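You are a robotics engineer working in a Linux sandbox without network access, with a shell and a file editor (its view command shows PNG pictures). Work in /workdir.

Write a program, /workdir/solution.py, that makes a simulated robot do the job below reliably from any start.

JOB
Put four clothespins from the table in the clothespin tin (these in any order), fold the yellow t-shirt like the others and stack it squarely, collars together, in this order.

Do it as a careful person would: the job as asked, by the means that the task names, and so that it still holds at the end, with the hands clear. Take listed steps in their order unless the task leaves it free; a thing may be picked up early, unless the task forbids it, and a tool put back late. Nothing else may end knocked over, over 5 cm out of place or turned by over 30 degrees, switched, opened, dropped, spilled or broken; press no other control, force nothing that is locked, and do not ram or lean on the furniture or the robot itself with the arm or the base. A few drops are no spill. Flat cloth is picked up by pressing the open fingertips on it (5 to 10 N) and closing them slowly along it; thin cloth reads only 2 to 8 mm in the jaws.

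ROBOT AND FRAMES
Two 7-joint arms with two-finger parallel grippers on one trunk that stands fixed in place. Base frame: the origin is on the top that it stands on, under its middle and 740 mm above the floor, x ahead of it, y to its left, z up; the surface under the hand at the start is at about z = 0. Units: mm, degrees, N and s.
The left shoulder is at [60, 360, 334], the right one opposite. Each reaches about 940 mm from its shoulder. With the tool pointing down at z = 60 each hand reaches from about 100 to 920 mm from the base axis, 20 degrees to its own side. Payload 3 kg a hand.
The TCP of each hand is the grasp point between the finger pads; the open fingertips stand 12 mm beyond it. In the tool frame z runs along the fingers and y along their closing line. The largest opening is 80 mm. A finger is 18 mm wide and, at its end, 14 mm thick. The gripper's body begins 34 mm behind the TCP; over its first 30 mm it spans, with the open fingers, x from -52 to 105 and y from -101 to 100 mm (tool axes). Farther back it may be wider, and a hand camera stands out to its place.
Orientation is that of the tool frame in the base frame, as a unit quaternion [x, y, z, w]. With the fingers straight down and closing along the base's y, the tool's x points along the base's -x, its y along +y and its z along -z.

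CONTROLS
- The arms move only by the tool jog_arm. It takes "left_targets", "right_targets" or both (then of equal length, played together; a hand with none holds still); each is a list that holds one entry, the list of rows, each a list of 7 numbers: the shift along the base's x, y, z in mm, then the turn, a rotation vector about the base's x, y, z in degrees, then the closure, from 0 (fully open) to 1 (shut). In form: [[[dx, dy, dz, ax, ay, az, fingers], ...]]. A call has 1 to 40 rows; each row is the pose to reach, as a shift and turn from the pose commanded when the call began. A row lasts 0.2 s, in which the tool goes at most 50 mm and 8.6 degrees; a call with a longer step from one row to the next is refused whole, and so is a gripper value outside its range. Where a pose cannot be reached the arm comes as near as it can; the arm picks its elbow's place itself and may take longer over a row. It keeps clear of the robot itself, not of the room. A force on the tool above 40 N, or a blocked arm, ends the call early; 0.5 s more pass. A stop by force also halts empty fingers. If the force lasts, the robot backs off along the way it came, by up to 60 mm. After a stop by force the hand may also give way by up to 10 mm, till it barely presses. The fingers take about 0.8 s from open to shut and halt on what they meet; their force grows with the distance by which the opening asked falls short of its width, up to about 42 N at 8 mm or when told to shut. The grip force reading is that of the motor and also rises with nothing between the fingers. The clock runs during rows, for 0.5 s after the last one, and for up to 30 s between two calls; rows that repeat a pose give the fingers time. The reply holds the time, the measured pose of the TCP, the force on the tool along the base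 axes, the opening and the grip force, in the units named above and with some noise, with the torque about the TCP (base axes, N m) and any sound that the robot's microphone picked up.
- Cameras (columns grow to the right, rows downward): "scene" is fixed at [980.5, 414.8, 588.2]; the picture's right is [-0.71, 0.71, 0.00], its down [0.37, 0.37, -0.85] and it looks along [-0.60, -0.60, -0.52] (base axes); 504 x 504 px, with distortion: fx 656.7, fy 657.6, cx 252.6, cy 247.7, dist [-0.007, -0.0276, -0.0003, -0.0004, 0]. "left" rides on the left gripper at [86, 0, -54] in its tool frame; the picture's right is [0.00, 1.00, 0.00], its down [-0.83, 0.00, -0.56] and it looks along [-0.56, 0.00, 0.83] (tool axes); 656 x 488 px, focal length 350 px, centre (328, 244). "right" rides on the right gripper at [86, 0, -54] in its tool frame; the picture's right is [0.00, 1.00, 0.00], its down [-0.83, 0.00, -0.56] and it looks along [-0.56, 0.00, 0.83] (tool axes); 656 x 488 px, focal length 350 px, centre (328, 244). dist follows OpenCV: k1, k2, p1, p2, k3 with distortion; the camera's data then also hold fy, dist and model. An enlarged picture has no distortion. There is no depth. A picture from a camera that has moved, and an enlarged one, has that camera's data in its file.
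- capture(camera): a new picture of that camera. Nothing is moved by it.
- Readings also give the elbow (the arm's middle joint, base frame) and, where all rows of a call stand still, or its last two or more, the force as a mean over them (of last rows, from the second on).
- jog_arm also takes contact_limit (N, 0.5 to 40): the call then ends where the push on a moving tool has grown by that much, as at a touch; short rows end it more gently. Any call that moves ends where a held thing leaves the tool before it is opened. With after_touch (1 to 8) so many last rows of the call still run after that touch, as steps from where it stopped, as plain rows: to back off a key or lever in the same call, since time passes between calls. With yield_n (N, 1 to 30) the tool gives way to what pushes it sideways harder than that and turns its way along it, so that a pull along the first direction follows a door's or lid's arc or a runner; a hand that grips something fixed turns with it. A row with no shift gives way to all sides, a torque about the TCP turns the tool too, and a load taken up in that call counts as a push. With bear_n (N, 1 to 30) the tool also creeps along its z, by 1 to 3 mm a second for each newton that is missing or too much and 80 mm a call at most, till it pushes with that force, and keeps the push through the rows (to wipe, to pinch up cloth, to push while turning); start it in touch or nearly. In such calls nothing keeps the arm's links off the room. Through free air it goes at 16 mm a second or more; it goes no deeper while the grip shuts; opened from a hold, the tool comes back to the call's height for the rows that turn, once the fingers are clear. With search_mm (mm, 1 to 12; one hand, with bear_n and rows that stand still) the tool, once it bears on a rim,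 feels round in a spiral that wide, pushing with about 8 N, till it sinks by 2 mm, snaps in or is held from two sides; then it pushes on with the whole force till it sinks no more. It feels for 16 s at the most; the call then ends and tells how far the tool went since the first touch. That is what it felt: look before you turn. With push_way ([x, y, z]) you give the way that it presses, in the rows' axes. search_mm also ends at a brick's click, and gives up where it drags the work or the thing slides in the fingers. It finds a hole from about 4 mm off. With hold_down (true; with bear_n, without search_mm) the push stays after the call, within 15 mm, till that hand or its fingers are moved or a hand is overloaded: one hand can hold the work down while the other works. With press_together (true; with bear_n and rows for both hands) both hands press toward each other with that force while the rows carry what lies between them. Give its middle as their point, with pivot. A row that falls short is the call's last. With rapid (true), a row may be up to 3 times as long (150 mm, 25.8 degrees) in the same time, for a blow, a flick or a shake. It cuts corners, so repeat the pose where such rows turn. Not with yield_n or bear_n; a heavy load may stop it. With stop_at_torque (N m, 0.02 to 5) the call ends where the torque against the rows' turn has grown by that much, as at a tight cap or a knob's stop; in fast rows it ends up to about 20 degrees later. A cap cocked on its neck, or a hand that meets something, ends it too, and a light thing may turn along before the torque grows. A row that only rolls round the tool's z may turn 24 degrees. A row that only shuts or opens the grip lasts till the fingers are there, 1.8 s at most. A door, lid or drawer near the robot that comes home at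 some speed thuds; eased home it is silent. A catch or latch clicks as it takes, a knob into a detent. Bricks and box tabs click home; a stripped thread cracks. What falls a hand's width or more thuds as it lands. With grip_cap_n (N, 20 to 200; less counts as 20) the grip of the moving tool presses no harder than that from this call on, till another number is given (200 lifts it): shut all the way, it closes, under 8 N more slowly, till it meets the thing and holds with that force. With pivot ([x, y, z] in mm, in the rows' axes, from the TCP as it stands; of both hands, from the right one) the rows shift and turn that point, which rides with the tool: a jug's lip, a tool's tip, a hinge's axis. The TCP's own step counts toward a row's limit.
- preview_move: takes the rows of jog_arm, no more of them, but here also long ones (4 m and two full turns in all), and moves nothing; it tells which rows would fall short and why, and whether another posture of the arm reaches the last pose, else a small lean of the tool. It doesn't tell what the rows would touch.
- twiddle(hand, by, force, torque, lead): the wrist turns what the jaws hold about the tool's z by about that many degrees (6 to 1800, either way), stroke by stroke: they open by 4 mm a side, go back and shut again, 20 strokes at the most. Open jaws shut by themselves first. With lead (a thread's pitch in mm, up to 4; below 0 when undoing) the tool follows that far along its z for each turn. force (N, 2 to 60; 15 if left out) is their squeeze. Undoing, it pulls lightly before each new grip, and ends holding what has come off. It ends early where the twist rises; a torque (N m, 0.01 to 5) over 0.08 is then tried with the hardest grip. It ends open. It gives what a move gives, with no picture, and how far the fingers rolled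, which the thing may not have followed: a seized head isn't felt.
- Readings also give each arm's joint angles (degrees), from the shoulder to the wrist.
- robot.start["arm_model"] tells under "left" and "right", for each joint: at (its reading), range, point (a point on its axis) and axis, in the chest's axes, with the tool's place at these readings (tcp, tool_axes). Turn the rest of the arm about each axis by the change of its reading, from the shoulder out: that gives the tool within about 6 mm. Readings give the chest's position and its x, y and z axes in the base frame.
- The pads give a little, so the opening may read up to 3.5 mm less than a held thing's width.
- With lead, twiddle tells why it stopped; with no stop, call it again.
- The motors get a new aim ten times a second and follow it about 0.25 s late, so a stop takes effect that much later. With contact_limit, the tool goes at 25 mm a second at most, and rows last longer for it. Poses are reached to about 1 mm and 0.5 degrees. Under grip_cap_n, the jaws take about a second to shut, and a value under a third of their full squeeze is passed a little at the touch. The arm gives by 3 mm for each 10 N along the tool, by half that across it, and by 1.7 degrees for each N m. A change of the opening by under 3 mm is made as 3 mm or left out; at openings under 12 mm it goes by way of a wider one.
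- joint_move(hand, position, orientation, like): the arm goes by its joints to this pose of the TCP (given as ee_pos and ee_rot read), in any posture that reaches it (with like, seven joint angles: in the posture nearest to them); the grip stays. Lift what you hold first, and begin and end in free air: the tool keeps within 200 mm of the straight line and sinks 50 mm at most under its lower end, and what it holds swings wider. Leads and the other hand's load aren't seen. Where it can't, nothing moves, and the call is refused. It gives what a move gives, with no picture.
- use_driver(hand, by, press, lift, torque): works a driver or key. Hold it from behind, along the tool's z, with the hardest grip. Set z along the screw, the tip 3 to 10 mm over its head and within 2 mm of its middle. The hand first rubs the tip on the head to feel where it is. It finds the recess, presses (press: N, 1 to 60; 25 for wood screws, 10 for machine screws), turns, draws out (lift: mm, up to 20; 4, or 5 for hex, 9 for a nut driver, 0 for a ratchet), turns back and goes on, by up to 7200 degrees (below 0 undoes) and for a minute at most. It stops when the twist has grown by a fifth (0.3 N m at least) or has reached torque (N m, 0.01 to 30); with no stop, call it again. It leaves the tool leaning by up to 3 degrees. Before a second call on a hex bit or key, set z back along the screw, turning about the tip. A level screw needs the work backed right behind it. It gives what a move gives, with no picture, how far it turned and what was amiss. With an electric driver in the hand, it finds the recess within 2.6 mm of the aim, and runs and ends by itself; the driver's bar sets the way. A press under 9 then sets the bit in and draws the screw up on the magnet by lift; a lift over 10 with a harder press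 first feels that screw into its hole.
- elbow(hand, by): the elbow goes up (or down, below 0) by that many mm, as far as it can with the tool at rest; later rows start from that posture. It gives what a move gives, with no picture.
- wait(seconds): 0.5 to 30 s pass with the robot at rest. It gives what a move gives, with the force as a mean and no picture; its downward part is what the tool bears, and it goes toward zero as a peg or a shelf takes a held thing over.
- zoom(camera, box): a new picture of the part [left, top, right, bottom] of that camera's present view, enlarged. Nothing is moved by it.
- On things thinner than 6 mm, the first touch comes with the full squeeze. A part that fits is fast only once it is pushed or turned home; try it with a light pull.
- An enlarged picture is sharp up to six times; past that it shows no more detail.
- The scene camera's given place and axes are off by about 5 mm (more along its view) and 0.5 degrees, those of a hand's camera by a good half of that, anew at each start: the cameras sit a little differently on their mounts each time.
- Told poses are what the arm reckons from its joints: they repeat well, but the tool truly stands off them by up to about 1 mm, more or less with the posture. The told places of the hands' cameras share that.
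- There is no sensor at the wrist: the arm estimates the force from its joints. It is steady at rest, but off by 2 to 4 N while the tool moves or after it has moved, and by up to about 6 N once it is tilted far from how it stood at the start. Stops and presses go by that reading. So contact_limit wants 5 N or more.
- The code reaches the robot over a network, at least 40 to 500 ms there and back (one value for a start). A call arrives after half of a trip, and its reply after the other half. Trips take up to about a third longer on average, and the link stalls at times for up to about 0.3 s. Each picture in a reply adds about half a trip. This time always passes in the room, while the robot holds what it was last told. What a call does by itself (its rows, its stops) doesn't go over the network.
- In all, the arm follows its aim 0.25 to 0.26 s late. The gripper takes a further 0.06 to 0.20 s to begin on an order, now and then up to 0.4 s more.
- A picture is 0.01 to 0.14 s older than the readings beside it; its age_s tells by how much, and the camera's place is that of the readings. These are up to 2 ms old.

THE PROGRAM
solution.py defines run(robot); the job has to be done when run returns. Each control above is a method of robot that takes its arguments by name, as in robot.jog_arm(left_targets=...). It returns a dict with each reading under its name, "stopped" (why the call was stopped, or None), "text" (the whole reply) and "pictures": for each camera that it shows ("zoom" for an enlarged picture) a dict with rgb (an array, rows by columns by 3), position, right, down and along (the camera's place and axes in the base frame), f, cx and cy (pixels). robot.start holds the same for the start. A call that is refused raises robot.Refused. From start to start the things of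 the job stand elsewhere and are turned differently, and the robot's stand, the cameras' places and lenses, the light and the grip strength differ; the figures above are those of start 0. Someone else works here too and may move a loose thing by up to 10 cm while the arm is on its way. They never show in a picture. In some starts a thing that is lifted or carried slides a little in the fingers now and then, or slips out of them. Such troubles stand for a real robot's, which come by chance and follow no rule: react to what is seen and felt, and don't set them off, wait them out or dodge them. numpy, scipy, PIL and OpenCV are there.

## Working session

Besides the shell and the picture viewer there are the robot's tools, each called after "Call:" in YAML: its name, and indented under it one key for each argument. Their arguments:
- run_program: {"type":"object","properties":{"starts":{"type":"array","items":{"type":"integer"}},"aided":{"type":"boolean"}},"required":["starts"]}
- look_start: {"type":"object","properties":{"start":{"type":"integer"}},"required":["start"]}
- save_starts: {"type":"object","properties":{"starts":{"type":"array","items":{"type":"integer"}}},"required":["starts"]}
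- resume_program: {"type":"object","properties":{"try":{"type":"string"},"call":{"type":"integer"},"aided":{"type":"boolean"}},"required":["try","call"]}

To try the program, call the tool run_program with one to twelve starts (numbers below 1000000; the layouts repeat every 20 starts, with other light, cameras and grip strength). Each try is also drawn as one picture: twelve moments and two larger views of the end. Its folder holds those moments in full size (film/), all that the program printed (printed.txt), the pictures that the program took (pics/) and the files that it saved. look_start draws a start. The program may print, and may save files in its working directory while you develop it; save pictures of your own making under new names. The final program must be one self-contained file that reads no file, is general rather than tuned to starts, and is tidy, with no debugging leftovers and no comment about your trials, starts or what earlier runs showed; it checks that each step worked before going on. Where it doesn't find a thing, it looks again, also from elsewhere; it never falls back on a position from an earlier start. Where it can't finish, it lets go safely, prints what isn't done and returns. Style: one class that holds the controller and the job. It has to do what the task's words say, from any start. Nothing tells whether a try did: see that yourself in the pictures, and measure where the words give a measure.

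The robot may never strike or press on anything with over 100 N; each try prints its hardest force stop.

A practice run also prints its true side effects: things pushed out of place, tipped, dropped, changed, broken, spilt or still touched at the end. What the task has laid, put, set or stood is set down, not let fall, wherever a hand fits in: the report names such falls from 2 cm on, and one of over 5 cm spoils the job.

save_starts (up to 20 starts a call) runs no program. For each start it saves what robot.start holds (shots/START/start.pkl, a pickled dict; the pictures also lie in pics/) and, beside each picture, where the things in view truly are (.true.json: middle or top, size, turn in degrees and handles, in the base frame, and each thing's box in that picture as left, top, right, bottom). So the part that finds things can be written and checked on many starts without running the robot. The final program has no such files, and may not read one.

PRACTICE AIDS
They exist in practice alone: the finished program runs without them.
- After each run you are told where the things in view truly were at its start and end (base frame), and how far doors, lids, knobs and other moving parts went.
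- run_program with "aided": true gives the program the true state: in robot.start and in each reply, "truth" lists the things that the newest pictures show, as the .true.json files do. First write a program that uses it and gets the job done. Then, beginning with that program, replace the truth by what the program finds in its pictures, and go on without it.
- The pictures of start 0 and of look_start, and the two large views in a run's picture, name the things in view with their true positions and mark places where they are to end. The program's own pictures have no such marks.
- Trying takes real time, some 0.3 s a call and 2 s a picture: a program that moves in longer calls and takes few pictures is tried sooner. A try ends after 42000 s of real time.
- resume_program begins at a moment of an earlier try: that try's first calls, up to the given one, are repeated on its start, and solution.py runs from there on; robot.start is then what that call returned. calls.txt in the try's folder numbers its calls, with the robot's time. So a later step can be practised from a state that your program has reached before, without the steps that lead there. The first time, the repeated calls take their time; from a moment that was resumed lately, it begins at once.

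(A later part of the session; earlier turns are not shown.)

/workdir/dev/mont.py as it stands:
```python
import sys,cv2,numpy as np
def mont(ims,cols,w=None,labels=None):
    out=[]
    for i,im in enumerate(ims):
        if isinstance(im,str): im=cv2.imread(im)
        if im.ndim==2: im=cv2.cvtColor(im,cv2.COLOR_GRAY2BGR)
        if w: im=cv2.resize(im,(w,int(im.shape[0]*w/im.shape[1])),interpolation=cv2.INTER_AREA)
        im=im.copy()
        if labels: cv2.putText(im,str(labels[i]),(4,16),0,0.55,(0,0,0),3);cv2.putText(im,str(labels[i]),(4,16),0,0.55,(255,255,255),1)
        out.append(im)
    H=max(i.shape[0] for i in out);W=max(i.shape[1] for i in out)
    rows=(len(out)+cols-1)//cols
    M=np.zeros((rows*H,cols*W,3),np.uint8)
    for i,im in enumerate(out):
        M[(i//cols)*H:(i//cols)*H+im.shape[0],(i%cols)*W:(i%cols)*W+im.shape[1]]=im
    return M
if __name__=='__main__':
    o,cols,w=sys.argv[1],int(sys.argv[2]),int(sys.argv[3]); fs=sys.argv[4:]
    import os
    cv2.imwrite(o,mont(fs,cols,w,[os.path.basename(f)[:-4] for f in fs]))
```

```bash
cd /workdir; cat dev/cloth.py; cat dev/act.py; cat /tmp/t3.py
```

```text
import numpy as np,cv2
from scipy.spatial import Delaunay
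from jit import Comp
f32=np.float32;i32=np.int32
GRID='''
    for c in range(32769): cell[c]=0
    for t in range({n}):
        p=({cen})
        cen[t]=p
        q=p*0.0555+1000.0
        c=((int(X(q))&31)*32+(int(Y(q))&31))*32+(int(Z(q))&31)
        own[t]=c
        cell[c]+=1
    for c in range(32768): cell[c+1]+=cell[c]
    for t in range({n}):
        c=own[t]
        cell[c]-=1
        items[cell[c]]=t
        sc[cell[c]]=cen[t]
'''
NEAR='''
        q=(p-{r})*0.0555+1000.0
        q2=(p+{r})*0.0555+1000.0
        for gx in range(int(X(q)),int(X(q2))+1):
         for gy in range(int(Y(q)),int(Y(q2))+1):
          for gz in range(int(Z(q)),int(Z(q2))+1):
           c=((gx&31)*32+(gy&31))*32+(gz&31)
           for k in range(cell[c],cell[c+1]):
            d=sc[k]-p
            if dot(d,d)>{r}*{r}: continue
            t=items[k]
'''
detect=Comp('''def f(x:V,vel:V,nv:i,T:I,nt:i,E:I,ne:i,cell:I,own:I,items:I,cen:V,sc:V,CI:I,CW:V,CN:V,h:f,win:f,mx:i):
    m=0'''+GRID.format(n='nt',cen='(x[T[3*t]]+x[T[3*t+1]]+x[T[3*t+2]])*0.33333')+'''
    for i in range(nv):
        p=x[i]'''+NEAR.format(r='13.5')+'''
            a=T[3*t]
            b=T[3*t+1]
            e=T[3*t+2]
            if a==i or b==i or e==i or m>=mx: continue
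            e1=x[b]-x[a]
            e2=x[e]-x[a]
            r=p-x[a]
            n=cross(e1,e2)
            nn=1.0/(dot(n,n)+0.001)
            u=dot(cross(r,e2),n)*nn
            if u<-0.08: continue
            v=dot(cross(e1,r),n)*nn
            if v<-0.08 or u+v>1.08: continue
            n=n*sqrt(nn)
            s=dot(r,n)
            if s<0.0: n=-n
            if abs(s)>h+1.2+max(0.0,win*1.3*dot(vel[a]*(1.0-u-v)+vel[b]*u+vel[e]*v-vel[i],n)): continue
            CI[4*m]=i
            CI[4*m+1]=a
            CI[4*m+2]=b
            CI[4*m+3]=e
            CW[m]=vec(1.0,u+v-1.0,-u,-v)
            CN[m]=n
            m+=1'''+GRID.format(n='ne',cen='(x[E[2*t]]+x[E[2*t+1]])*0.5')+'''
    for j in range(ne):
        p=cen[j]
        i=E[2*j]
        a=E[2*j+1]
        e1=x[a]-x[i]
        l1=dot(e1,e1)'''+NEAR.format(r='12.5')+'''
            if t<=j: continue
            b=E[2*t]
            e=E[2*t+1]
            if b==i or b==a or e==i or e==a or m>=mx: continue
            e2=x[e]-x[b]
            r=x[b]-x[i]
            n=cross(e1,e2)
            nn=dot(n,n)
            if nn<l1*dot(e2,e2)*0.04+0.01: continue
            nn=1.0/nn
            u=dot(cross(r,e2),n)*nn
            if u<0.0 or u>1.0: continue
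            v=dot(cross(r,e1),n)*nn
            if v<0.0 or v>1.0: continue
            n=n*sqrt(nn)
            s=dot(r,n)
            if s>0.0: n=-n
            if abs(s)>h+1.2+max(0.0,win*1.3*dot(vel[b]*(1.0-v)+vel[e]*v-vel[i]*(1.0-u)-vel[a]*u,n)): continue
            CI[4*m]=i
            CI[4*m+1]=a
            CI[4*m+2]=b
            CI[4*m+3]=e
            CW[m]=vec(1.0-u,u,v-1.0,-v)
            CN[m]=n
            m+=1
    return m
''')
FOUR='''
            a={I}[4*k]
            b={I}[4*k+1]
            c={I}[4*k+2]
            e={I}[4*k+3]
            q={W}[k]
            d=x[a]*X(q)+x[b]*Y(q)+x[c]*Z(q)+x[e]*W(q)
'''
APPLY='''
            x[a]+=d*X(g)
            x[b]+=d*Y(g)
            x[c]+=d*Z(g)
            x[e]+=d*W(g)
'''
solve=Comp('''def f(x:V,xp:V,vel:V,nor:V,w:F,nv:i,E:I,L:F,ne:i,BI:I,BW:V,nb:i,CI:I,CW:V,CN:V,m:i,gnd:F,n:i,dt:f,h:f,mu:f,mut:f,drag:f,damp:f,comp:f):
    for it in range(n):
        for i in range(nv):
            xp[i]=x[i]
            v=vel[i]
            if w[i]>0.0:
                v=v*(1.0-damp*dt)-nor[i]*(dot(v,nor[i])*drag*dt)-vec(0.0,0.0,9810.0)*dt
                v=v*min(1.0,1500.0/sqrt(dot(v,v)+1.0))
            x[i]+=v*dt
        for k in range(nb):'''+FOUR.format(I='BI',W='BW')+'''
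            g=-q*vec(w[a],w[b],w[c],w[e])'''+APPLY+'''
        for k in range(ne):
            a=E[2*k]
            b=E[2*k+1]
            d=x[b]-x[a]
            pen=1.0-L[k]/sqrt(dot(d,d)+0.0001)
            d=d*(max(pen*0.9,pen*comp)/(w[a]+w[b]+0.00001))
            x[a]+=d*w[a]
            x[b]-=d*w[b]
        for k in range(m):'''+FOUR.format(I='CI',W='CW')+'''
            nn=CN[k]
            pen=h-dot(d,nn)
            if pen<=0.0: continue
            pen=min(pen,0.6)
            g=q*vec(w[a],w[b],w[c],w[e])
            den=dot(g,q)+W(g)*W(q)
            if den<0.05: continue
            t=d-(xp[a]*X(q)+xp[b]*Y(q)+xp[c]*Z(q)+xp[e]*W(q))
            t-=nn*dot(t,nn)
            d=(nn*pen-t*min(1.0,mu*pen/sqrt(dot(t,t)+0.000000001)))/den'''+APPLY+'''
        for i in range(nv):
            pen=gnd[i]-Z(x[i])
            if pen>0.0 and w[i]>0.0:
                t=(x[i]-xp[i])*vec(1.0,1.0,0.0)
                x[i]+=vec(0.0,0.0,1.0)*min(pen,3.0)-t*min(1.0,mut*pen/sqrt(dot(t,t)+0.000000001))
            vel[i]=(x[i]-xp[i])/dt
    return 0
''')
normals=Comp('''def f(x:V,nor:V,nv:i,T:I,nt:i):
    for i in range(nv): nor[i]=0.0
    for t in range(nt):
        a=T[3*t]
        b=T[3*t+1]
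        c=T[3*t+2]
        n=cross(x[b]-x[a],x[c]-x[a])
        nor[a]+=n
        nor[b]+=n
        nor[c]+=n
    for i in range(nv): nor[i]=nor[i]/sqrt(dot(nor[i],nor[i])+0.001)
    return 0
''')
raster=Comp('''def f(P:V,A:V,T:I,nt:i,zb:F,out:V,idb:I,wd:i,ht:i):
    for t in range(nt):
        a=P[T[3*t]]
        b=P[T[3*t+1]]
        c=P[T[3*t+2]]
        if min(Z(a),min(Z(b),Z(c)))<=0.0: continue
        lo=max(min(a,min(b,c))+0.999,0.0)
        hi=min(max(a,max(b,c)),vec(float(wd-1),float(ht-1),0.0))
        if X(hi)<0.0 or Y(hi)<0.0: continue
        ar=Z(cross(b-a,c-a))
        if abs(ar)<0.0001: continue
        for py in range(int(Y(lo)),int(Y(hi))+1):
            for px in range(int(X(lo)),int(X(hi))+1):
                r=vec(float(px),float(py),0.0)-a
                u=Z(cross(r,c-a))/ar
                v=Z(cross(b-a,r))/ar
                if u<0.0 or v<0.0 or u+v>1.0: continue
                w0=(1.0-u-v)*Z(a)
                u=u*Z(b)
                v=v*Z(c)
                z=w0+u+v
                k=py*wd+px
                if z>zb[k]:
                    zb[k]=z
                    idb[k]=t
                    out[k]=(A[T[3*t]]*w0+A[T[3*t+1]]*u+A[T[3*t+2]]*v)/z
    return 0
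''')
def seg(a,b,h):
    a=np.array(a,float);b=np.array(b,float);n=max(1,round(np.linalg.norm(b-a)/h)); return [a+(b-a)*i/n for i in range(n+1)]
PAT=dict(hem=(172,0),pit=(172,285),cuff_lo=(197,268),cuff_hi=(248,355),shoulder=(162,412),hps=(60,440),back=18,front=58,apple=265)
def shirt(h=15,P=PAT):
    verts={};UV=[];T=[];panel=[]
    def vid(p,key):
        k=(round(p[0],2),round(p[1],2),key)
        if k not in verts: verts[k]=len(UV);UV.append((p[0],p[1],key))
        return verts[k]
    for key,depth in ((1,P['front']),(-1,P['back'])):
        nx,ny=P['hps']; th=np.linspace(0,np.pi/2,7 if key==1 else 5)
        neck=[np.array([nx*np.cos(t),ny-depth*np.sin(t)]) for t in th] if key==1 else [np.array([nx*(1-i/4),ny-depth*(1-(1-i/4)**2)]) for i in range(5)]
        half=[(p,0) for p in seg((0,0),P['hem'],h)[:-1]]+[(p,1) for p in seg(P['hem'],P['pit'],h)[:-1]+seg(P['pit'],P['cuff_lo'],h)]+[(p,0) for p in seg(P['cuff_lo'],P['cuff_hi'],h)[1:-1]]+[(p,1) for p in seg(P['cuff_hi'],P['shoulder'],h)[:-1]+seg(P['shoulder'],P['hps'],h)]+[(p,0) for p in neck[1:]]
        ring=half+[(p*[-1,1],s) for p,s in half[-2:0:-1]]
        poly=np.array([p for p,s in ring],f32); pts=[p for p,s in ring]; ids=[vid(p,0 if s else key) for p,s in ring]
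        for j,y in enumerate(np.arange(h*.87,460,h*.87)):
            for x in (np.arange(-20,21)+0.5*(j%2))*h:
                if cv2.pointPolygonTest(poly,(x,y),True)>0.5*h: pts.append(np.array([x,y]));ids.append(vid((x,y),key))
        pts=np.array(pts);ids=np.array(ids)
        for t in Delaunay(pts).simplices:
            a,b,c=pts[t]; ar=(b-a)[0]*(c-a)[1]-(b-a)[1]*(c-a)[0]
            if abs(ar)>8 and cv2.pointPolygonTest(poly,tuple(pts[t].mean(0)),True)>0.5:
                T.append(ids[t] if ar*key>0 else ids[t[::-1]]);panel.append(key)
    return np.array(UV),np.array(T,i32),np.array(panel)
class Cloth:
    def __init__(s,c=10.,mu=0.45,mut=0.55,drag=6.,damp=1.5,h=2.4,comp=0.15):
        s.UV,s.T,s.panel=shirt(); UV=s.UV[:,:2]; s.nv=n=len(UV); s.par=(h,mu,mut,drag,damp,comp); s.dt=0.001
        ed={}
        for t in s.T:
            for k in range(3): ed.setdefault(tuple(sorted((t[k],t[(k+1)%3]))),[]).append(t[(k+2)%3])
        keys=list(ed); np.random.RandomState(1).shuffle(keys)
        s.E=np.array(keys,i32); s.L=np.linalg.norm(UV[s.E[:,0]]-UV[s.E[:,1]],axis=1).astype(f32); BI=[];BW=[]
        for a,b in keys:
            o=ed[(a,b)]
            if len(o)!=2 or o[0]==o[1]: continue
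            e=UV[b]-UV[a]; l=np.linalg.norm(e); e/=l; q=np.zeros(4); A=0
            for k in (0,1):
                r=UV[o[k]]-UV[a]; t=r@e; hh=max(abs(r[0]*e[1]-r[1]*e[0]),4); q[2+k]=-l/hh; q[0]+=(l-t)/hh; q[1]+=t/hh; A+=l*hh/2
            al=c**3*9810*1.5/A*(q@q)/170*s.dt**2*(0.5 if s.UV[a,2]==0==s.UV[b,2] else 1)
            BI.append([a,b,*o]);BW.append(q*np.sqrt(al/(1+al)/(q@q)))
        s.BI=np.array(BI,i32);s.BW=np.array(BW,f32)
        s.x=np.zeros((n,4),f32); s.x[:,:2]=UV; s.x[:,2]=s.UV[:,2]*1.6+4
        s.xp=s.x.copy();s.v=np.zeros((n,4),f32);s.nor=s.v.copy();s.w=np.ones(n,f32);s.gnd=np.ones(n,f32)
        M=40000;ne=len(s.E); s.buf=(np.zeros(32770,i32),np.zeros(ne,i32),np.zeros(ne,i32),np.zeros((ne,4),f32),np.zeros((ne,4),f32)); s.C=(np.zeros((M,4),i32),np.zeros((M,4),f32),np.zeros((M,4),f32)); s.M=M
    def step(s,n=10):
        normals(s.x,s.nor,s.nv,s.T,len(s.T))
        s.m=detect(s.x,s.v,s.nv,s.T,len(s.T),s.E,len(s.E),*s.buf,*s.C,s.par[0],n*s.dt,s.M)
        solve(s.x,s.xp,s.v,s.nor,s.w,s.nv,s.E,s.L,len(s.E),s.BI,s.BW,len(s.BI),*s.C,s.m,s.gnd,n,s.dt,*s.par)
    def near(s,u,v,side=None):
        d=np.linalg.norm(s.UV[:,:2]-[u,v],axis=1)+(0 if side is None else 100*(s.UV[:,2]==-side)); return int(d.argmin())
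_tex=None
def shirt_colour(uv,front):
    col=np.tile(np.array([215,185,62],f32),(len(uv),1)); d=uv-[0,PAT['apple']]
    col[front&(np.hypot(d[:,0]/31,d[:,1]/38)<1)]=(225,85,62); col[front&(np.hypot(d[:,0]-9,d[:,1]-50)<10)]=(110,170,60)
    return col
def draw(cam,meshes,W=656,H=488):
    zb=np.zeros(W*H,f32);out=np.zeros((W*H,4),f32);idb=np.full(W*H,-1,i32)
    X=np.concatenate([m[0] for m in meshes]);A=np.concatenate([m[1] for m in meshes]).astype(f32);off=np.cumsum([0]+[len(m[0]) for m in meshes])
    T=np.concatenate([m[2]+o for m,o in zip(meshes,off)]).astype(i32)
    d=X-cam['position'];z=d@cam['along'];iz=np.where(z>8,1/np.maximum(z,8),-1)
    P=np.c_[cam['cx']+cam['f']*(d@cam['right'])*iz,cam['cy']+cam['f']*(d@cam['down'])*iz,iz,0*z].astype(f32)
    raster(P,A,T,len(T),zb,out,idb,W,H); return zb.reshape(H,W),out.reshape(H,W,4),idb.reshape(H,W)
def cloth_mesh(c,eye):
    normals(c.x,c.nor,c.nv,c.T,len(c.T)); n=c.nor[:,:3]*np.sign(((eye-c.x[:,:3])*c.nor[:,:3]).sum(1,keepdims=True))
    sh=0.55+0.5*np.clip(n@np.array([0.35,-0.2,0.91]),0,1)
    return (c.x[:,:3].astype(float),np.c_[c.UV[:,:2],sh,0*sh],c.T)
def view(c,pos,look,f=350,W=400,H=400):
    al=np.array(look,float)-pos;al/=np.linalg.norm(al);r=np.cross(al,[0,0,1]) if abs(al[2])<.95 else np.array([0,1.,0]);r/=np.linalg.norm(r)
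    cam=dict(position=np.array(pos,float),along=al,right=r,down=np.cross(al,r),f=f,cx=W/2,cy=H/2)
    zb,o,idb=draw(cam,[cloth_mesh(c,cam['position'])],W,H); m=idb>=0; im=np.full((H,W,3),(170,120,85),f32)
    d=np.where(m,1/np.maximum(zb,1e-6),0); db=cv2.GaussianBlur(d,(0,0),4)/np.maximum(cv2.GaussianBlur(m.astype(f32),(0,0),4),1e-3)
    im[m]=shirt_colour(o[m][:,:2],c.panel[idb[m]]==1)*o[m][:,2:3]*np.clip(1-(d-db)[m]*0.06,0.4,1)[:,None]
    return np.clip(im,0,255).astype(np.uint8)[...,::-1]
from cloth import *
from mont import mont
class Act:
    def __init__(s,**k): s.c=Cloth(**k); s.H={}; s.t=0
    def hold(s,h,idx): s.H[h]=idx; s.c.w[idx]=0; s.c.v[idx]=0
    def patch(s,u,v,r=13): return np.nonzero(np.linalg.norm(s.c.UV[:,:2]-[u,v],axis=1)<r)[0]
    def grab(s,h,p,zmin=-9,r=13):
        x=s.c.x; i=np.nonzero((np.linalg.norm(x[:,:2]-p[:2],axis=1)<r)&(x[:,2]>zmin))[0]
        if len(i): s.hold(h,i)
        return len(i)
    def pos(s,h): return s.c.x[s.H[h],:3].mean(0).astype(float)
    def free(s,*hs):
        for h in hs or list(s.H): s.c.w[s.H.pop(h)]=1
    def go(s,speed=235,turn={},dur=None,**g):
        c=s.c; d=dur or max(0.1,max(np.linalg.norm(np.array(p)-s.pos(h)) for h,p in g.items())/speed); n=max(1,int(d*100))
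        V={h:(np.array(g[h])-s.pos(h))/n*100 if h in g else np.zeros(3) for h in s.H}
        for k in range(n):
            for h,i in s.H.items():
                c.v[i,:3]=V[h]+np.cross(np.radians(turn.get(h,np.zeros(3)))/n*100,c.x[i,:3]-s.pos(h))
            c.step()
        s.t+=d
    def rest(s,t): s.go(dur=t)
    def top(s,W=400): m=s.c.x[:,:3].mean(0)*[1,1,0]; return view(s.c,m+[0,0,550],m,f=350*W/400,W=W,H=W)
    def side(s,a=0): m=s.c.x[:,:3].mean(0); return view(s.c,m+[550*np.cos(a),550*np.sin(a),0],m)
import sys,time,pickle;sys.path.insert(0,'/workdir/dev')
from act import *
from multiprocessing import Pool
def unit(v): return v/np.linalg.norm(v)
def heap(a,rs):
    c=a.c; i=rs.randint(c.nv); a.grab('l',c.x[i]); p=a.pos('l')
    a.go(l=[0,0,560],speed=450); a.rest(0.4); a.go(l=[rs.randn()*20,rs.randn()*20,110],speed=300); a.free(); a.rest(0.6)
def strip(a,top,sg):
    a.go(l=a.pos('l')*[1,1,0]+[0,0,150],speed=300);a.go(l=[0,-sg*330,top],speed=300); a.go(l=[0,sg*270,15],speed=235); p=a.pos('l'); a.free(); a.rest(0.5)
    P=a.c.x[:,:2]; s=P[:,1]*sg; tip=P[s<s.min()+5].mean(0); e=unit(P[np.linalg.norm(P-tip,axis=1)<45].mean(0)-tip)
    return p,tip+e*14
def uv(a,h): return [tuple(map(int,u)) for u in np.unique((a.c.UV[a.H[h],:2]/40).round()*40,axis=0)][::2]
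def job(seed):
    rs=np.random.RandomState(seed);a=Act(c=rs.uniform(9,13));c=a.c;ims=[]
    heap(a,rs); pickle.dump(c.x,open(f'/tmp/heap{seed}.pkl','wb'))
    i=c.x[:,2].argmax(); a.grab('l',c.x[i],c.x[i,2]-30,18); s=str(seed)
    p,t=strip(a,450,1); ims.append(a.top()); a.grab('l',t); s+=f' {np.linalg.norm(p[:2]-t):.0f} {uv(a,"l")}'
    p,t=strip(a,540,-1); ims.append(a.top()); a.grab('l',t);a.grab('r',p); L=np.linalg.norm(p[:2]-t); s+=f' {L:.0f} {uv(a,"l")} {uv(a,"r")}'
    a.go(l=[-150,L/2,380],r=[-150,-L/2,380]);a.rest(0.3);a.go(l=[280,L/2,15],r=[280,-L/2,15]);a.free();a.rest(0.5);ims.append(a.top())
    pickle.dump(c.x,open(f'/tmp/diag{seed}.pkl','wb'))
    print(s,flush=True);return ims
with Pool(2) as p: R=p.map(job,range(12))
cv2.imwrite('/tmp/a.png',mont(sum(R,[]),6,300))
```

View /workdir/start0/pics/000_scene.png

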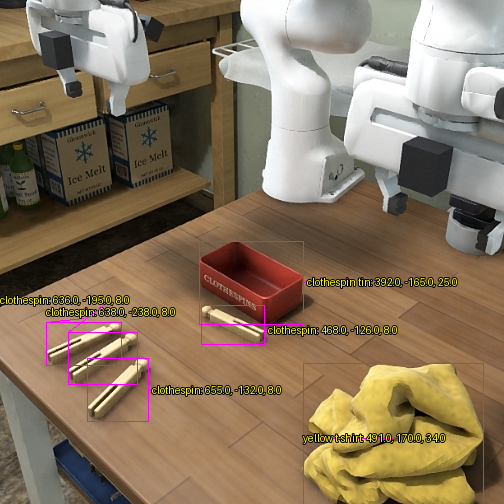

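```bash
cd /workdir; ls runs/006_start0 runs/006_start0/* runs/004_start0 runs/004_start0/pics; cat runs/006_start0/printed.txt | cut -c1-250; cat dev/mont.py; cat dev/jit.py
```

```text
runs/006_start0/calls.txt
runs/006_start0/film.png
runs/006_start0/printed.txt
runs/006_start0/solution.py

runs/004_start0:
calls.txt
film
film.png
pics
printed.txt
solution.py

runs/004_start0/pics:
000_left.json
000_left.png
000_right.json
000_right.png
000_scene.json
000_scene.png
005_right.json
005_right.png
008_right.json
008_right.png
010_right.json
010_right.png
013_right.json
013_right.png
015_right.json
015_right.png
018_left.json
018_left.png
019_scene.json
019_scene.png
021_left.json
021_left.png

runs/006_start0:
calls.txt
film
film.png
pics
printed.txt
solution.py

runs/006_start0/film:
00_0s.png
01_6s.png
02_13s.png
03_33s.png
04_40s.png
05_45s.png
06_51s.png
07_53s.png
08_60s.png
09_70s.png
10_77s.png
11_82s.png

runs/006_start0/pics:
020_left.json
020_left.png
023_left.json
023_left.png
025_left.json
025_left.png
027_left.json
027_left.png
034_left.json
034_left.png
035_scene.json
035_scene.png
039_left.json
039_left.png
040_zoom.json
040_zoom.png
063_left.json
063_left.png
   model gap 262.0 slack -12.0
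#1 11r t=36.1 real 60  l [490. 238. 521.] w80.0 F[0. 1. 1.] r [450. -20. 700.] w0.7 F[ 0.  1. -2.]
#2 look left own [[471, -13, 642], [549, -13, 461], [496, -49, 224], [441, 53, 336]] neck [364.0, 11.0, 223.0] open 0.12
   model gap 226.0 slack -12.0
#3 10r t=39.5 real 56  r [450. -20. 700.] w0.7 F[ 0.  0. -0.]
#4 look left own [[447, 3, 643], [454, 81, 461], [484, 24, 224], [377, -20, 337]] neck [410.0, -101.0, 224.0] open 0.12
az -92.04338304419376 [454.  81. 461.]
#5 6r t=42.1 real 42  l [454.  69. 472.] w63.5 F[ 1.  1. -0.]
#6 look left own [[450, 3, 643], [470, 77, 461], [491, 16, 225], [377, -8, 337]] neck [395.0, -94.0, 223.0] open 0.11
#7 1r t=44.3 real 34  l [454.  69. 472.] w2.5 F[ 1.  2. -0.]
#8 look left own [[447, 2, 643], [454, 79, 460], [492, 14, 225], [378, -9, 337]] neck [393.0, -94.0, 223.0] open 0.11
w 244.58395286690418
   model gap 132.0 slack 0.0
#9 10r t=47.8 real 64  l [420. 262. 559.] w2.5 F[ 2. -0.  0.] r [420.  17. 560.] w0.7 F[1. 0. 1.]
#10 3r t=49.2 real 30  l [420. 268. 560.] w2.5 F[ 2. -3.  0.] r [420.  12. 561.] w0.7 F[ 2.  1. -0.]
dist 256.9 f 2.05 
#11 3r t=50.7 real 35  l [420. 274. 560.] w2.5 F[ 0. -2. -2.] r [420.   6. 560.] w0.7 F[1. 2. 1.]
dist 268.2 f 1.85 
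#12 3r t=52.1 real 35  l [420. 280. 559.] w2.5 F[ 0. -2. -2.] r [419.  -0. 560.] w0.7 F[0. 5. 1.]
dist 280.0 f 3.3 
#13 look left own [[421, 74, 557], [419, 295, 554], [426, 284, 199], [466, 102, 220]] neck [454.0, 194.0, 147.0] open 0.14
#14 look scene own [[421, 74, 557], [419, 295, 554], [424, 286, 199], [466, 100, 220]] neck [454.0, 195.0, 147.0] open 0.14
#15 23r t=59.6 real 145  l [680. 278.  24.] w32.5 F[ 1. -1.  1.] r [681.   2.  25.] w31.7 F[0. 0. 1.]
   model gap 204.0 slack -23.0
#16 15r t=63.8 real 39  l [608. 144. 500.] w79.6 F[ 0. -1.  3.] r [ 449. -300.  349.] w79.8 F[ 1.  0. -0.]
   SHORT left 11 2 [27.2, 44.8, -31.7, 26.4, 32.5, 139.8, 15.8] left hand out of reach, approached as far as the arm can: row 15 (row 15: the arm is stretched; short by 12.0 mm and 3.0 degrees)
#17 look left own [[701, 141, 2], [681, 296, 5], [410, 263, 1], [455, 83, 1]] neck [364.0, 146.0, 4.0] open 0.62
PV out 190 [74.] [np.float64(131.0), np.float64(131.0)] 3.1 every row is in reach
PV alongx 190 [-7.] [np.float64(170.0), np.float64(130.0)] 2.4 every row is in reach
PV out 150 [34.] [np.float64(134.0), np.float64(134.0)] 2.2 every row is in reach
PV alongx 150 [-34.] [np.float64(165.0), np.float64(133.0)] 3.4 right hand would fall short: row 1 (row 1: the arm would meet the other arm; short by 10.0 mm and 0.0 degrees; another posture of the arm reaches the last pose)
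PV out 120 [4.] [np.float64(137.0), np.float64(137.0)] 2.1 left hand would fall short: row 1 (row 1: the arm would meet the other arm; short by 23.0 mm and 4.0 degrees; another posture of the arm reaches the last pose)
PV alongx 120 [-55.] [np.float64(161.0), np.float64(136.0)] 4.8 right hand would fall short: row 1 (row 1: the arm would meet the other arm; short by 30.0 mm and 0.0 degrees; another posture of the arm reaches the last pose)
PV alongx150 tilt [38.] [np.float64(144.0), np.float64(78.0)] 2.5 every row is in reach
PV alongx150 swap [12.] [np.float64(112.0), np.float64(151.0)] 3.7 left hand would fall short: row 1 (row 1: the arm would meet the other arm; short by 210.0 mm and 16.0 degrees; another posture of the arm reaches the last pose) right hand would fall
PV yaw0 300 [84.] [np.float64(124.0), np.float64(124.0)] 1.4 every row is in reach
PV yaw0 260 [44.] [np.float64(126.0), np.float64(126.0)] 2.8 every row is in reach
PV yaw0 230 [14.] [np.float64(128.0), np.float64(128.0)] 3.2 every row is in reach
PV case1 [59.] [np.float64(186.0), np.float64(146.0)] 2.3 every row is in reach
PV park [284.] [np.float64(8.0)] 3.9 right hand would fall short: row 1 (row 1: the arm would meet the robot's body; short by 22.0 mm and 4.0 degrees; another posture of the arm reaches the last pose)
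PV park0 [235.] [np.float64(8.0)] 2.3 right hand would fall short: row 1 (row 1: the arm would meet the robot's body; short by 22.0 mm and 0.0 degrees; another posture of the arm reaches the last pose)
PV park180 [235.] [np.float64(8.0)] 3.7 right hand would fall short: row 1 (row 1: joint 2, 7 at its end (1 is at the shoulder); short by 164.0 mm and 60.0 degrees; another posture of the arm reaches the last pose)
PV near [377.] [np.float64(-16.0)] 2.3 every row is in reach
PV near2 [426.] [np.float64(-42.0)] 3.1 every row is in reach
   model gap 101.0 slack -6.0
#18 20r t=77.2 real 49  l [356. 247.  37.] w36.0 F[-0. -1.  0.] r [400.  52.  20.] w35.8 F[ 0. -0.  1.]
   SHORT left 25 0 [162.8, -15.3, -144.8, 169.8, 12.5, -6.7, -73.2] left hand out of reach, approached as far as the arm can: row 19 (row 19: the arm would meet the other arm; short by 18.0 mm and 0.0 degrees)
   SHORT right 8 0 [-73.3, -52.0, 126.5, 123.9, 79.6, 44.6, -105.2] left hand out of reach, approached as far as the arm can: row 19 (row 19: the arm would meet the other arm; short by 18.0 mm and 0.0 degrees)
#19 4r t=80.2 real 84  l [356. 247.  37.] w2.4 F[-0. -1.  0.] r [400.  51.  21.] w2.6 F[1. 0. 2.]
    [25.2, 29.2] 
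#20 look left own [[693, 129, 2], [678, 297, 5], [410, 263, 1], [454, 81, 1]] neck [364.0, 146.0, 4.0] open 0.62
#21 12r t=82.2 real 50  l [378. 247.  78.] w2.4 F[-1.  0. -2.] r [429.  51.  85.] w2.6 F[ 0.  1. -0.]
   SHORT left 424 13 [135.7, -5.6, -115.5, 168.2, 21.7, 5.3, -79.1] left hand out of reach, approached as far as the arm can: row 2 (row 2: the arm would meet the other arm; short by 18.0 mm and 0.0 degrees)
Traceback (most recent call last):
  File "solution.py", line 63, in run
    c.path([dict(left=(np.r_[p+[60,0],150],),right=(np.r_[q+[60,0],150],)),dict(left=([420,240,500],pose(-90,-8)),right=([420,40,500],pose(90,-8)))])
    ~~~~~~^^^^^^^^^^^^^^^^^^^^^^^^^^^^^^^^^^^^^^^^^^^^^^^^^^^^^^^^^^^^^^^^^^^^^^^^^^^^^^^^^^^^^^^^^^^^^^^^^^^^^^^^^^^^^^^^^^^^^^^^^^^^^^^^^^^^^^^^^^^
  File "/workdir/dev/lib.py", line 63, in path
    if e>25: raise RuntimeError('short')
             ^^^^^^^^^^^^^^^^^^^^^^^^^^^
RuntimeError: short
import sys,cv2,numpy as np
def mont(ims,cols,w=None,labels=None):
    out=[]
    for i,im in enumerate(ims):
        if isinstance(im,str): im=cv2.imread(im)
        if im.ndim==2: im=cv2.cvtColor(im,cv2.COLOR_GRAY2BGR)
        if w: im=cv2.resize(im,(w,int(im.shape[0]*w/im.shape[1])),interpolation=cv2.INTER_AREA)
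        im=im.copy()
        if labels: cv2.putText(im,str(labels[i]),(4,16),0,0.55,(0,0,0),3);cv2.putText(im,str(labels[i]),(4,16),0,0.55,(255,255,255),1)
        out.append(im)
    H=max(i.shape[0] for i in out);W=max(i.shape[1] for i in out)
    rows=(len(out)+cols-1)//cols
    M=np.zeros((rows*H,cols*W,3),np.uint8)
    for i,im in enumerate(out):
        M[(i//cols)*H:(i//cols)*H+im.shape[0],(i%cols)*W:(i%cols)*W+im.shape[1]]=im
    return M
if __name__=='__main__':
    o,cols,w=sys.argv[1],int(sys.argv[2]),int(sys.argv[3]); fs=sys.argv[4:]
    import os
    cv2.imwrite(o,mont(fs,cols,w,[os.path.basename(f)[:-4] for f in fs]))
"""Tiny Python-subset -> x86-64/AVX compiler. Types: i (int), v (4 floats; scalars are broadcast). Arrays: I,F,V."""
import ast,ctypes,mmap,struct,numpy as np
IR=[0,1,2,6,7,8,9,10,11]
class Comp:
    def __init__(s,src):
        fn=ast.parse(src).body[0]; s.b=bytearray(); s.slot={}; s.ty={}; s.top=32; s.lab={}; s.fix=[]; s.nl=0; s.loops=[]; s.consts={}
        s.args=[(a.arg,a.annotation.id) for a in fn.args.args]
        s.b+=b'\x55\x48\x89\xe5\x48\x81\xec'+struct.pack('<i',8192)
        s.b+=b'\x0f\xae\x5d\xf8\xc7\x45\xf0\xc0\x9f\x00\x00\x0f\xae\x55\xf0'
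        for k,(n,t) in enumerate(s.args):
            if t=='f': s.vex(0x18,0,0,(7,None,8*k),pp=1,mm=2); s.vex(0x11,0,0,s.var(n,'v'))
            else: s.op(b'\x8b',0,(7,None,8*k)); s.op(b'\x89',0,s.var(n,t))
        s.end=s.new(); s.block(fn.body); s.mark(s.end); s.b+=b'\x0f\xae\x55\xf8\xc9\xc3'
        while len(s.b)%16: s.b.append(0)
        for c,l in s.consts.items(): s.mark(l); s.b+=c
        for p,l in s.fix: s.b[p:p+4]=struct.pack('<i',s.lab[l]-p-4)
        s.m=mmap.mmap(-1,len(s.b),prot=7); s.m.write(bytes(s.b))
        s.f=ctypes.CFUNCTYPE(ctypes.c_int64,ctypes.c_char_p)(ctypes.addressof(ctypes.c_char.from_buffer(s.m)))
    def __call__(s,*a):
        assert len(a)==len(s.args); o=b''
        for x,(n,t) in zip(a,s.args):
            if t=='f': o+=struct.pack('<ff',x,0)
            elif t=='i': o+=struct.pack('<q',int(x))
            else:
                assert x.flags.c_contiguous and x.dtype==(np.int32 if t=='I' else np.float32),n
                o+=struct.pack('<q',x.ctypes.data)
        return s.f(o)
    def var(s,n,t=None):
        if n not in s.slot: assert t,n; s.top+=16; s.slot[n]=-s.top; s.ty[n]=t
        assert t in (None,s.ty[n]),n
        return (5,None,s.slot[n])
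    def new(s): s.nl+=1; return s.nl
    def mark(s,l): s.lab[l]=len(s.b)
    def jmp(s,l,cc=None): s.b+=b'\xe9' if cc is None else bytes([15,0x80+cc]); s.fix.append((len(s.b),l)); s.b+=b'\0'*4
    def const(s,raw): return ('rip',s.consts.setdefault(raw,s.new()))
    def xb(s,rm): return (0,rm>>3) if isinstance(rm,int) else (0,0) if rm[0]=='rip' else ((rm[1] or 0)>>3,rm[0]>>3)
    def modrm(s,r,rm):
        r=(r&7)<<3
        if isinstance(rm,int): s.b.append(0xc0|r|rm&7)
        elif rm[0]=='rip': s.b.append(r|5); s.fix.append((len(s.b),rm[1])); s.b+=b'\0'*4
        elif rm[1] is None: s.b.append(0x80|r|rm[0]&7); s.b+=struct.pack('<i',rm[2])
        else: s.b+=bytes([0x84|r,0x80|(rm[1]&7)<<3|rm[0]&7])+struct.pack('<i',rm[2])
    def op(s,o,r,rm,w=1): x,b=s.xb(rm); s.b.append(0x40|w<<3|(r>>3)<<2|x<<1|b); s.b+=o; s.modrm(r,rm)
    def vex(s,o,r,v,rm,pp=0,mm=1,w=0,imm=None):
        x,b=s.xb(rm); s.b+=bytes([0xc4,((r>>3)^1)<<7|(x^1)<<6|(b^1)<<5|mm,w<<7|(~v&15)<<3|pp,o]); s.modrm(r,rm)
        if imm is not None: s.b.append(imm)
    def type(s,e):
        if isinstance(e,ast.Constant): return 'i' if isinstance(e.value,int) else 'v'
        if isinstance(e,ast.Name): return s.ty[e.id]
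        if isinstance(e,ast.Subscript): return 'i' if s.ty[e.value.id]=='I' else 'v'
        if isinstance(e,ast.UnaryOp): return s.type(e.operand)
        if isinstance(e,ast.BinOp): a,b=s.type(e.left),s.type(e.right); assert a==b,ast.unparse(e); return a
        return 'i' if e.func.id=='int' else 'v'
    def addr(s,e,i,x):
        s.I(e.slice,i,x)
        if s.ty[e.value.id]=='V': s.op(b'\xc1',4,IR[i]); s.b.append(2)
        s.op(b'\x8b',IR[i+1],s.var(e.value.id)); return (IR[i+1],IR[i],0)
    def I(s,e,i,x):
        r=IR[i]; assert s.type(e)=='i',ast.unparse(e)
        if isinstance(e,ast.Constant): s.op(b'\xc7',0,r); s.b+=struct.pack('<i',e.value)
        elif isinstance(e,ast.Name): s.op(b'\x8b',r,s.var(e.id))
        elif isinstance(e,ast.Subscript): s.op(b'\x63',r,s.addr(e,i,x))
        elif isinstance(e,ast.UnaryOp): s.I(e.operand,i,x); s.op(b'\xf7',3,r)
        elif isinstance(e,ast.BinOp):
            s.I(e.left,i,x); s.I(e.right,i+1,x); s.op({ast.Add:b'\x03',ast.Sub:b'\x2b',ast.Mult:b'\x0f\xaf',ast.BitAnd:b'\x23'}[type(e.op)],r,IR[i+1])
        else: s.V(e.args[0],i,x); s.vex(0x2c,r,0,x,pp=2,w=1)
    def rm(s,e,i,x):
        assert s.type(e)=='v',ast.unparse(e)
        if isinstance(e,ast.Name): return s.var(e.id)
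        if isinstance(e,ast.Constant): return s.const(struct.pack('<f',e.value)*4)
        s.V(e,i,x); return x
    def V(s,e,i,x):
        assert s.type(e)=='v' and x<13,ast.unparse(e)
        if isinstance(e,(ast.Name,ast.Constant)): s.vex(0x10,x,0,s.rm(e,i,x))
        elif isinstance(e,ast.Subscript):
            a=s.addr(e,i,x)
            s.vex(0x10,x,0,a) if s.ty[e.value.id]=='V' else s.vex(0x18,x,0,a,pp=1,mm=2)
        elif isinstance(e,ast.UnaryOp): s.V(e.operand,i,x); s.vex(0x57,x,x,s.const(struct.pack('<I',1<<31)*4))
        elif isinstance(e,ast.BinOp):
            s.V(e.left,i,x); s.vex({ast.Add:0x58,ast.Sub:0x5c,ast.Mult:0x59,ast.Div:0x5e}[type(e.op)],x,x,s.rm(e.right,i,x+1))
        else:
            f=e.func.id; a=e.args
            if f=='float': s.I(a[0],i,x); s.vex(0x2a,x,x,IR[i],pp=2,w=1); s.vex(0xc6,x,x,x,imm=0); return
            s.V(a[0],i,x)
            if f=='sqrt': s.vex(0x51,x,0,x)
            elif f=='abs': s.vex(0x54,x,x,s.const(struct.pack('<I',(1<<31)-1)*4))
            elif f in ('min','max'): s.vex(0x5d if f=='min' else 0x5f,x,x,s.rm(a[1],i,x+1))
            elif f in 'XYZW': s.vex(0xc6,x,x,x,imm=0x55*'XYZW'.index(f))
            elif f=='dot':
                s.vex(0x59,x,x,s.rm(a[1],i,x+1)); s.vex(0xc6,x+1,x,x,imm=0x55); s.vex(0xc6,x+2,x,x,imm=0xaa); s.vex(0xc6,x,x,x,imm=0); s.vex(0x58,x+1,x+1,x+2); s.vex(0x58,x,x,x+1)
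            elif f=='cross':
                s.V(a[1],i,x+1); s.vex(0xc6,x+2,x+1,x+1,imm=0xc9); s.vex(0x59,x+2,x+2,x); s.vex(0xc6,x,x,x,imm=0xc9); s.vex(0x59,x,x,x+1); s.vex(0x5c,x,x+2,x); s.vex(0xc6,x,x,x,imm=0xc9)
            elif f=='vec':
                for k in range(1,len(a)): s.V(a[k],i,x+1); s.vex(0x21,x,x,x+1,pp=1,mm=3,imm=k<<4|(8 if len(a)==3 else 0))
            else: raise KeyError(f)
    def cond(s,e,l,when):
        if isinstance(e,ast.BoolOp):
            if isinstance(e.op,ast.Or)==when:
                for v in e.values: s.cond(v,l,when)
            else:
                k=s.new()
                for v in e.values[:-1]: s.cond(v,k,not when)
                s.cond(e.values[-1],l,when); s.mark(k)
            return
        o=type(e.ops[0]); assert len(e.ops)==1
        if s.type(e.left)=='i':
            s.I(e.left,0,0); s.I(e.comparators[0],1,0); s.op(b'\x3b',0,1); cc={ast.Lt:12,ast.GtE:13,ast.LtE:14,ast.Gt:15,ast.Eq:4,ast.NotEq:5}[o]
        else:
            s.V(e.left,0,0); s.vex(0x2f,0,0,s.rm(e.comparators[0],0,1)); cc={ast.Lt:2,ast.GtE:3,ast.LtE:6,ast.Gt:7,ast.Eq:4,ast.NotEq:5}[o]
        s.jmp(l,cc if when else cc^1)
    def assign(s,t,e):
        ty=s.type(e); s.I(e,0,0) if ty=='i' else s.V(e,0,0)
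        if isinstance(t,ast.Name): s.op(b'\x89',0,s.var(t.id,ty)) if ty=='i' else s.vex(0x11,0,0,s.var(t.id,ty))
        else:
            assert s.type(t)==ty,ast.unparse(t); a=s.addr(t,1,1); k=s.ty[t.value.id]
            s.op(b'\x89',0,a,w=0) if k=='I' else s.vex(0x11,0,0,a,pp=2 if k=='F' else 0)
    def block(s,body):
        for n in body:
            if isinstance(n,ast.Assign): s.assign(n.targets[0],n.value)
            elif isinstance(n,ast.AugAssign): s.assign(n.target,ast.BinOp(n.target,n.op,n.value))
            elif isinstance(n,ast.If):
                a,b=s.new(),s.new(); s.cond(n.test,a,False); s.block(n.body)
                if n.orelse: s.jmp(b)
                s.mark(a); s.block(n.orelse); s.mark(b)
            elif isinstance(n,ast.For):
                a=n.iter.args; a=[ast.Constant(0)]+a if len(a)==1 else a; top,nx,out=s.new(),s.new(),s.new(); lim=ast.Name(f'_{top}')
                s.assign(lim,a[1]); s.assign(n.target,a[0]); s.mark(top); s.cond(ast.Compare(n.target,[ast.Lt()],[lim]),out,False)
                s.loops.append((nx,out)); s.block(n.body); s.loops.pop(); s.mark(nx); s.op(b'\xff',0,s.var(n.target.id)); s.jmp(top); s.mark(out)
            elif isinstance(n,ast.Continue): s.jmp(s.loops[-1][0])
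            elif isinstance(n,ast.Break): s.jmp(s.loops[-1][1])
            elif isinstance(n,ast.Return): s.I(n.value,0,0); s.jmp(s.end)
            else: raise TypeError(ast.dump(n))
```

```bash
cd /workdir; python3 dev/mont.py /tmp/a.png 3 560 runs/006_start0/pics/{020_left,034_left,035_scene,039_left,040_zoom,063_left}.png
```

```text
(no output)
```

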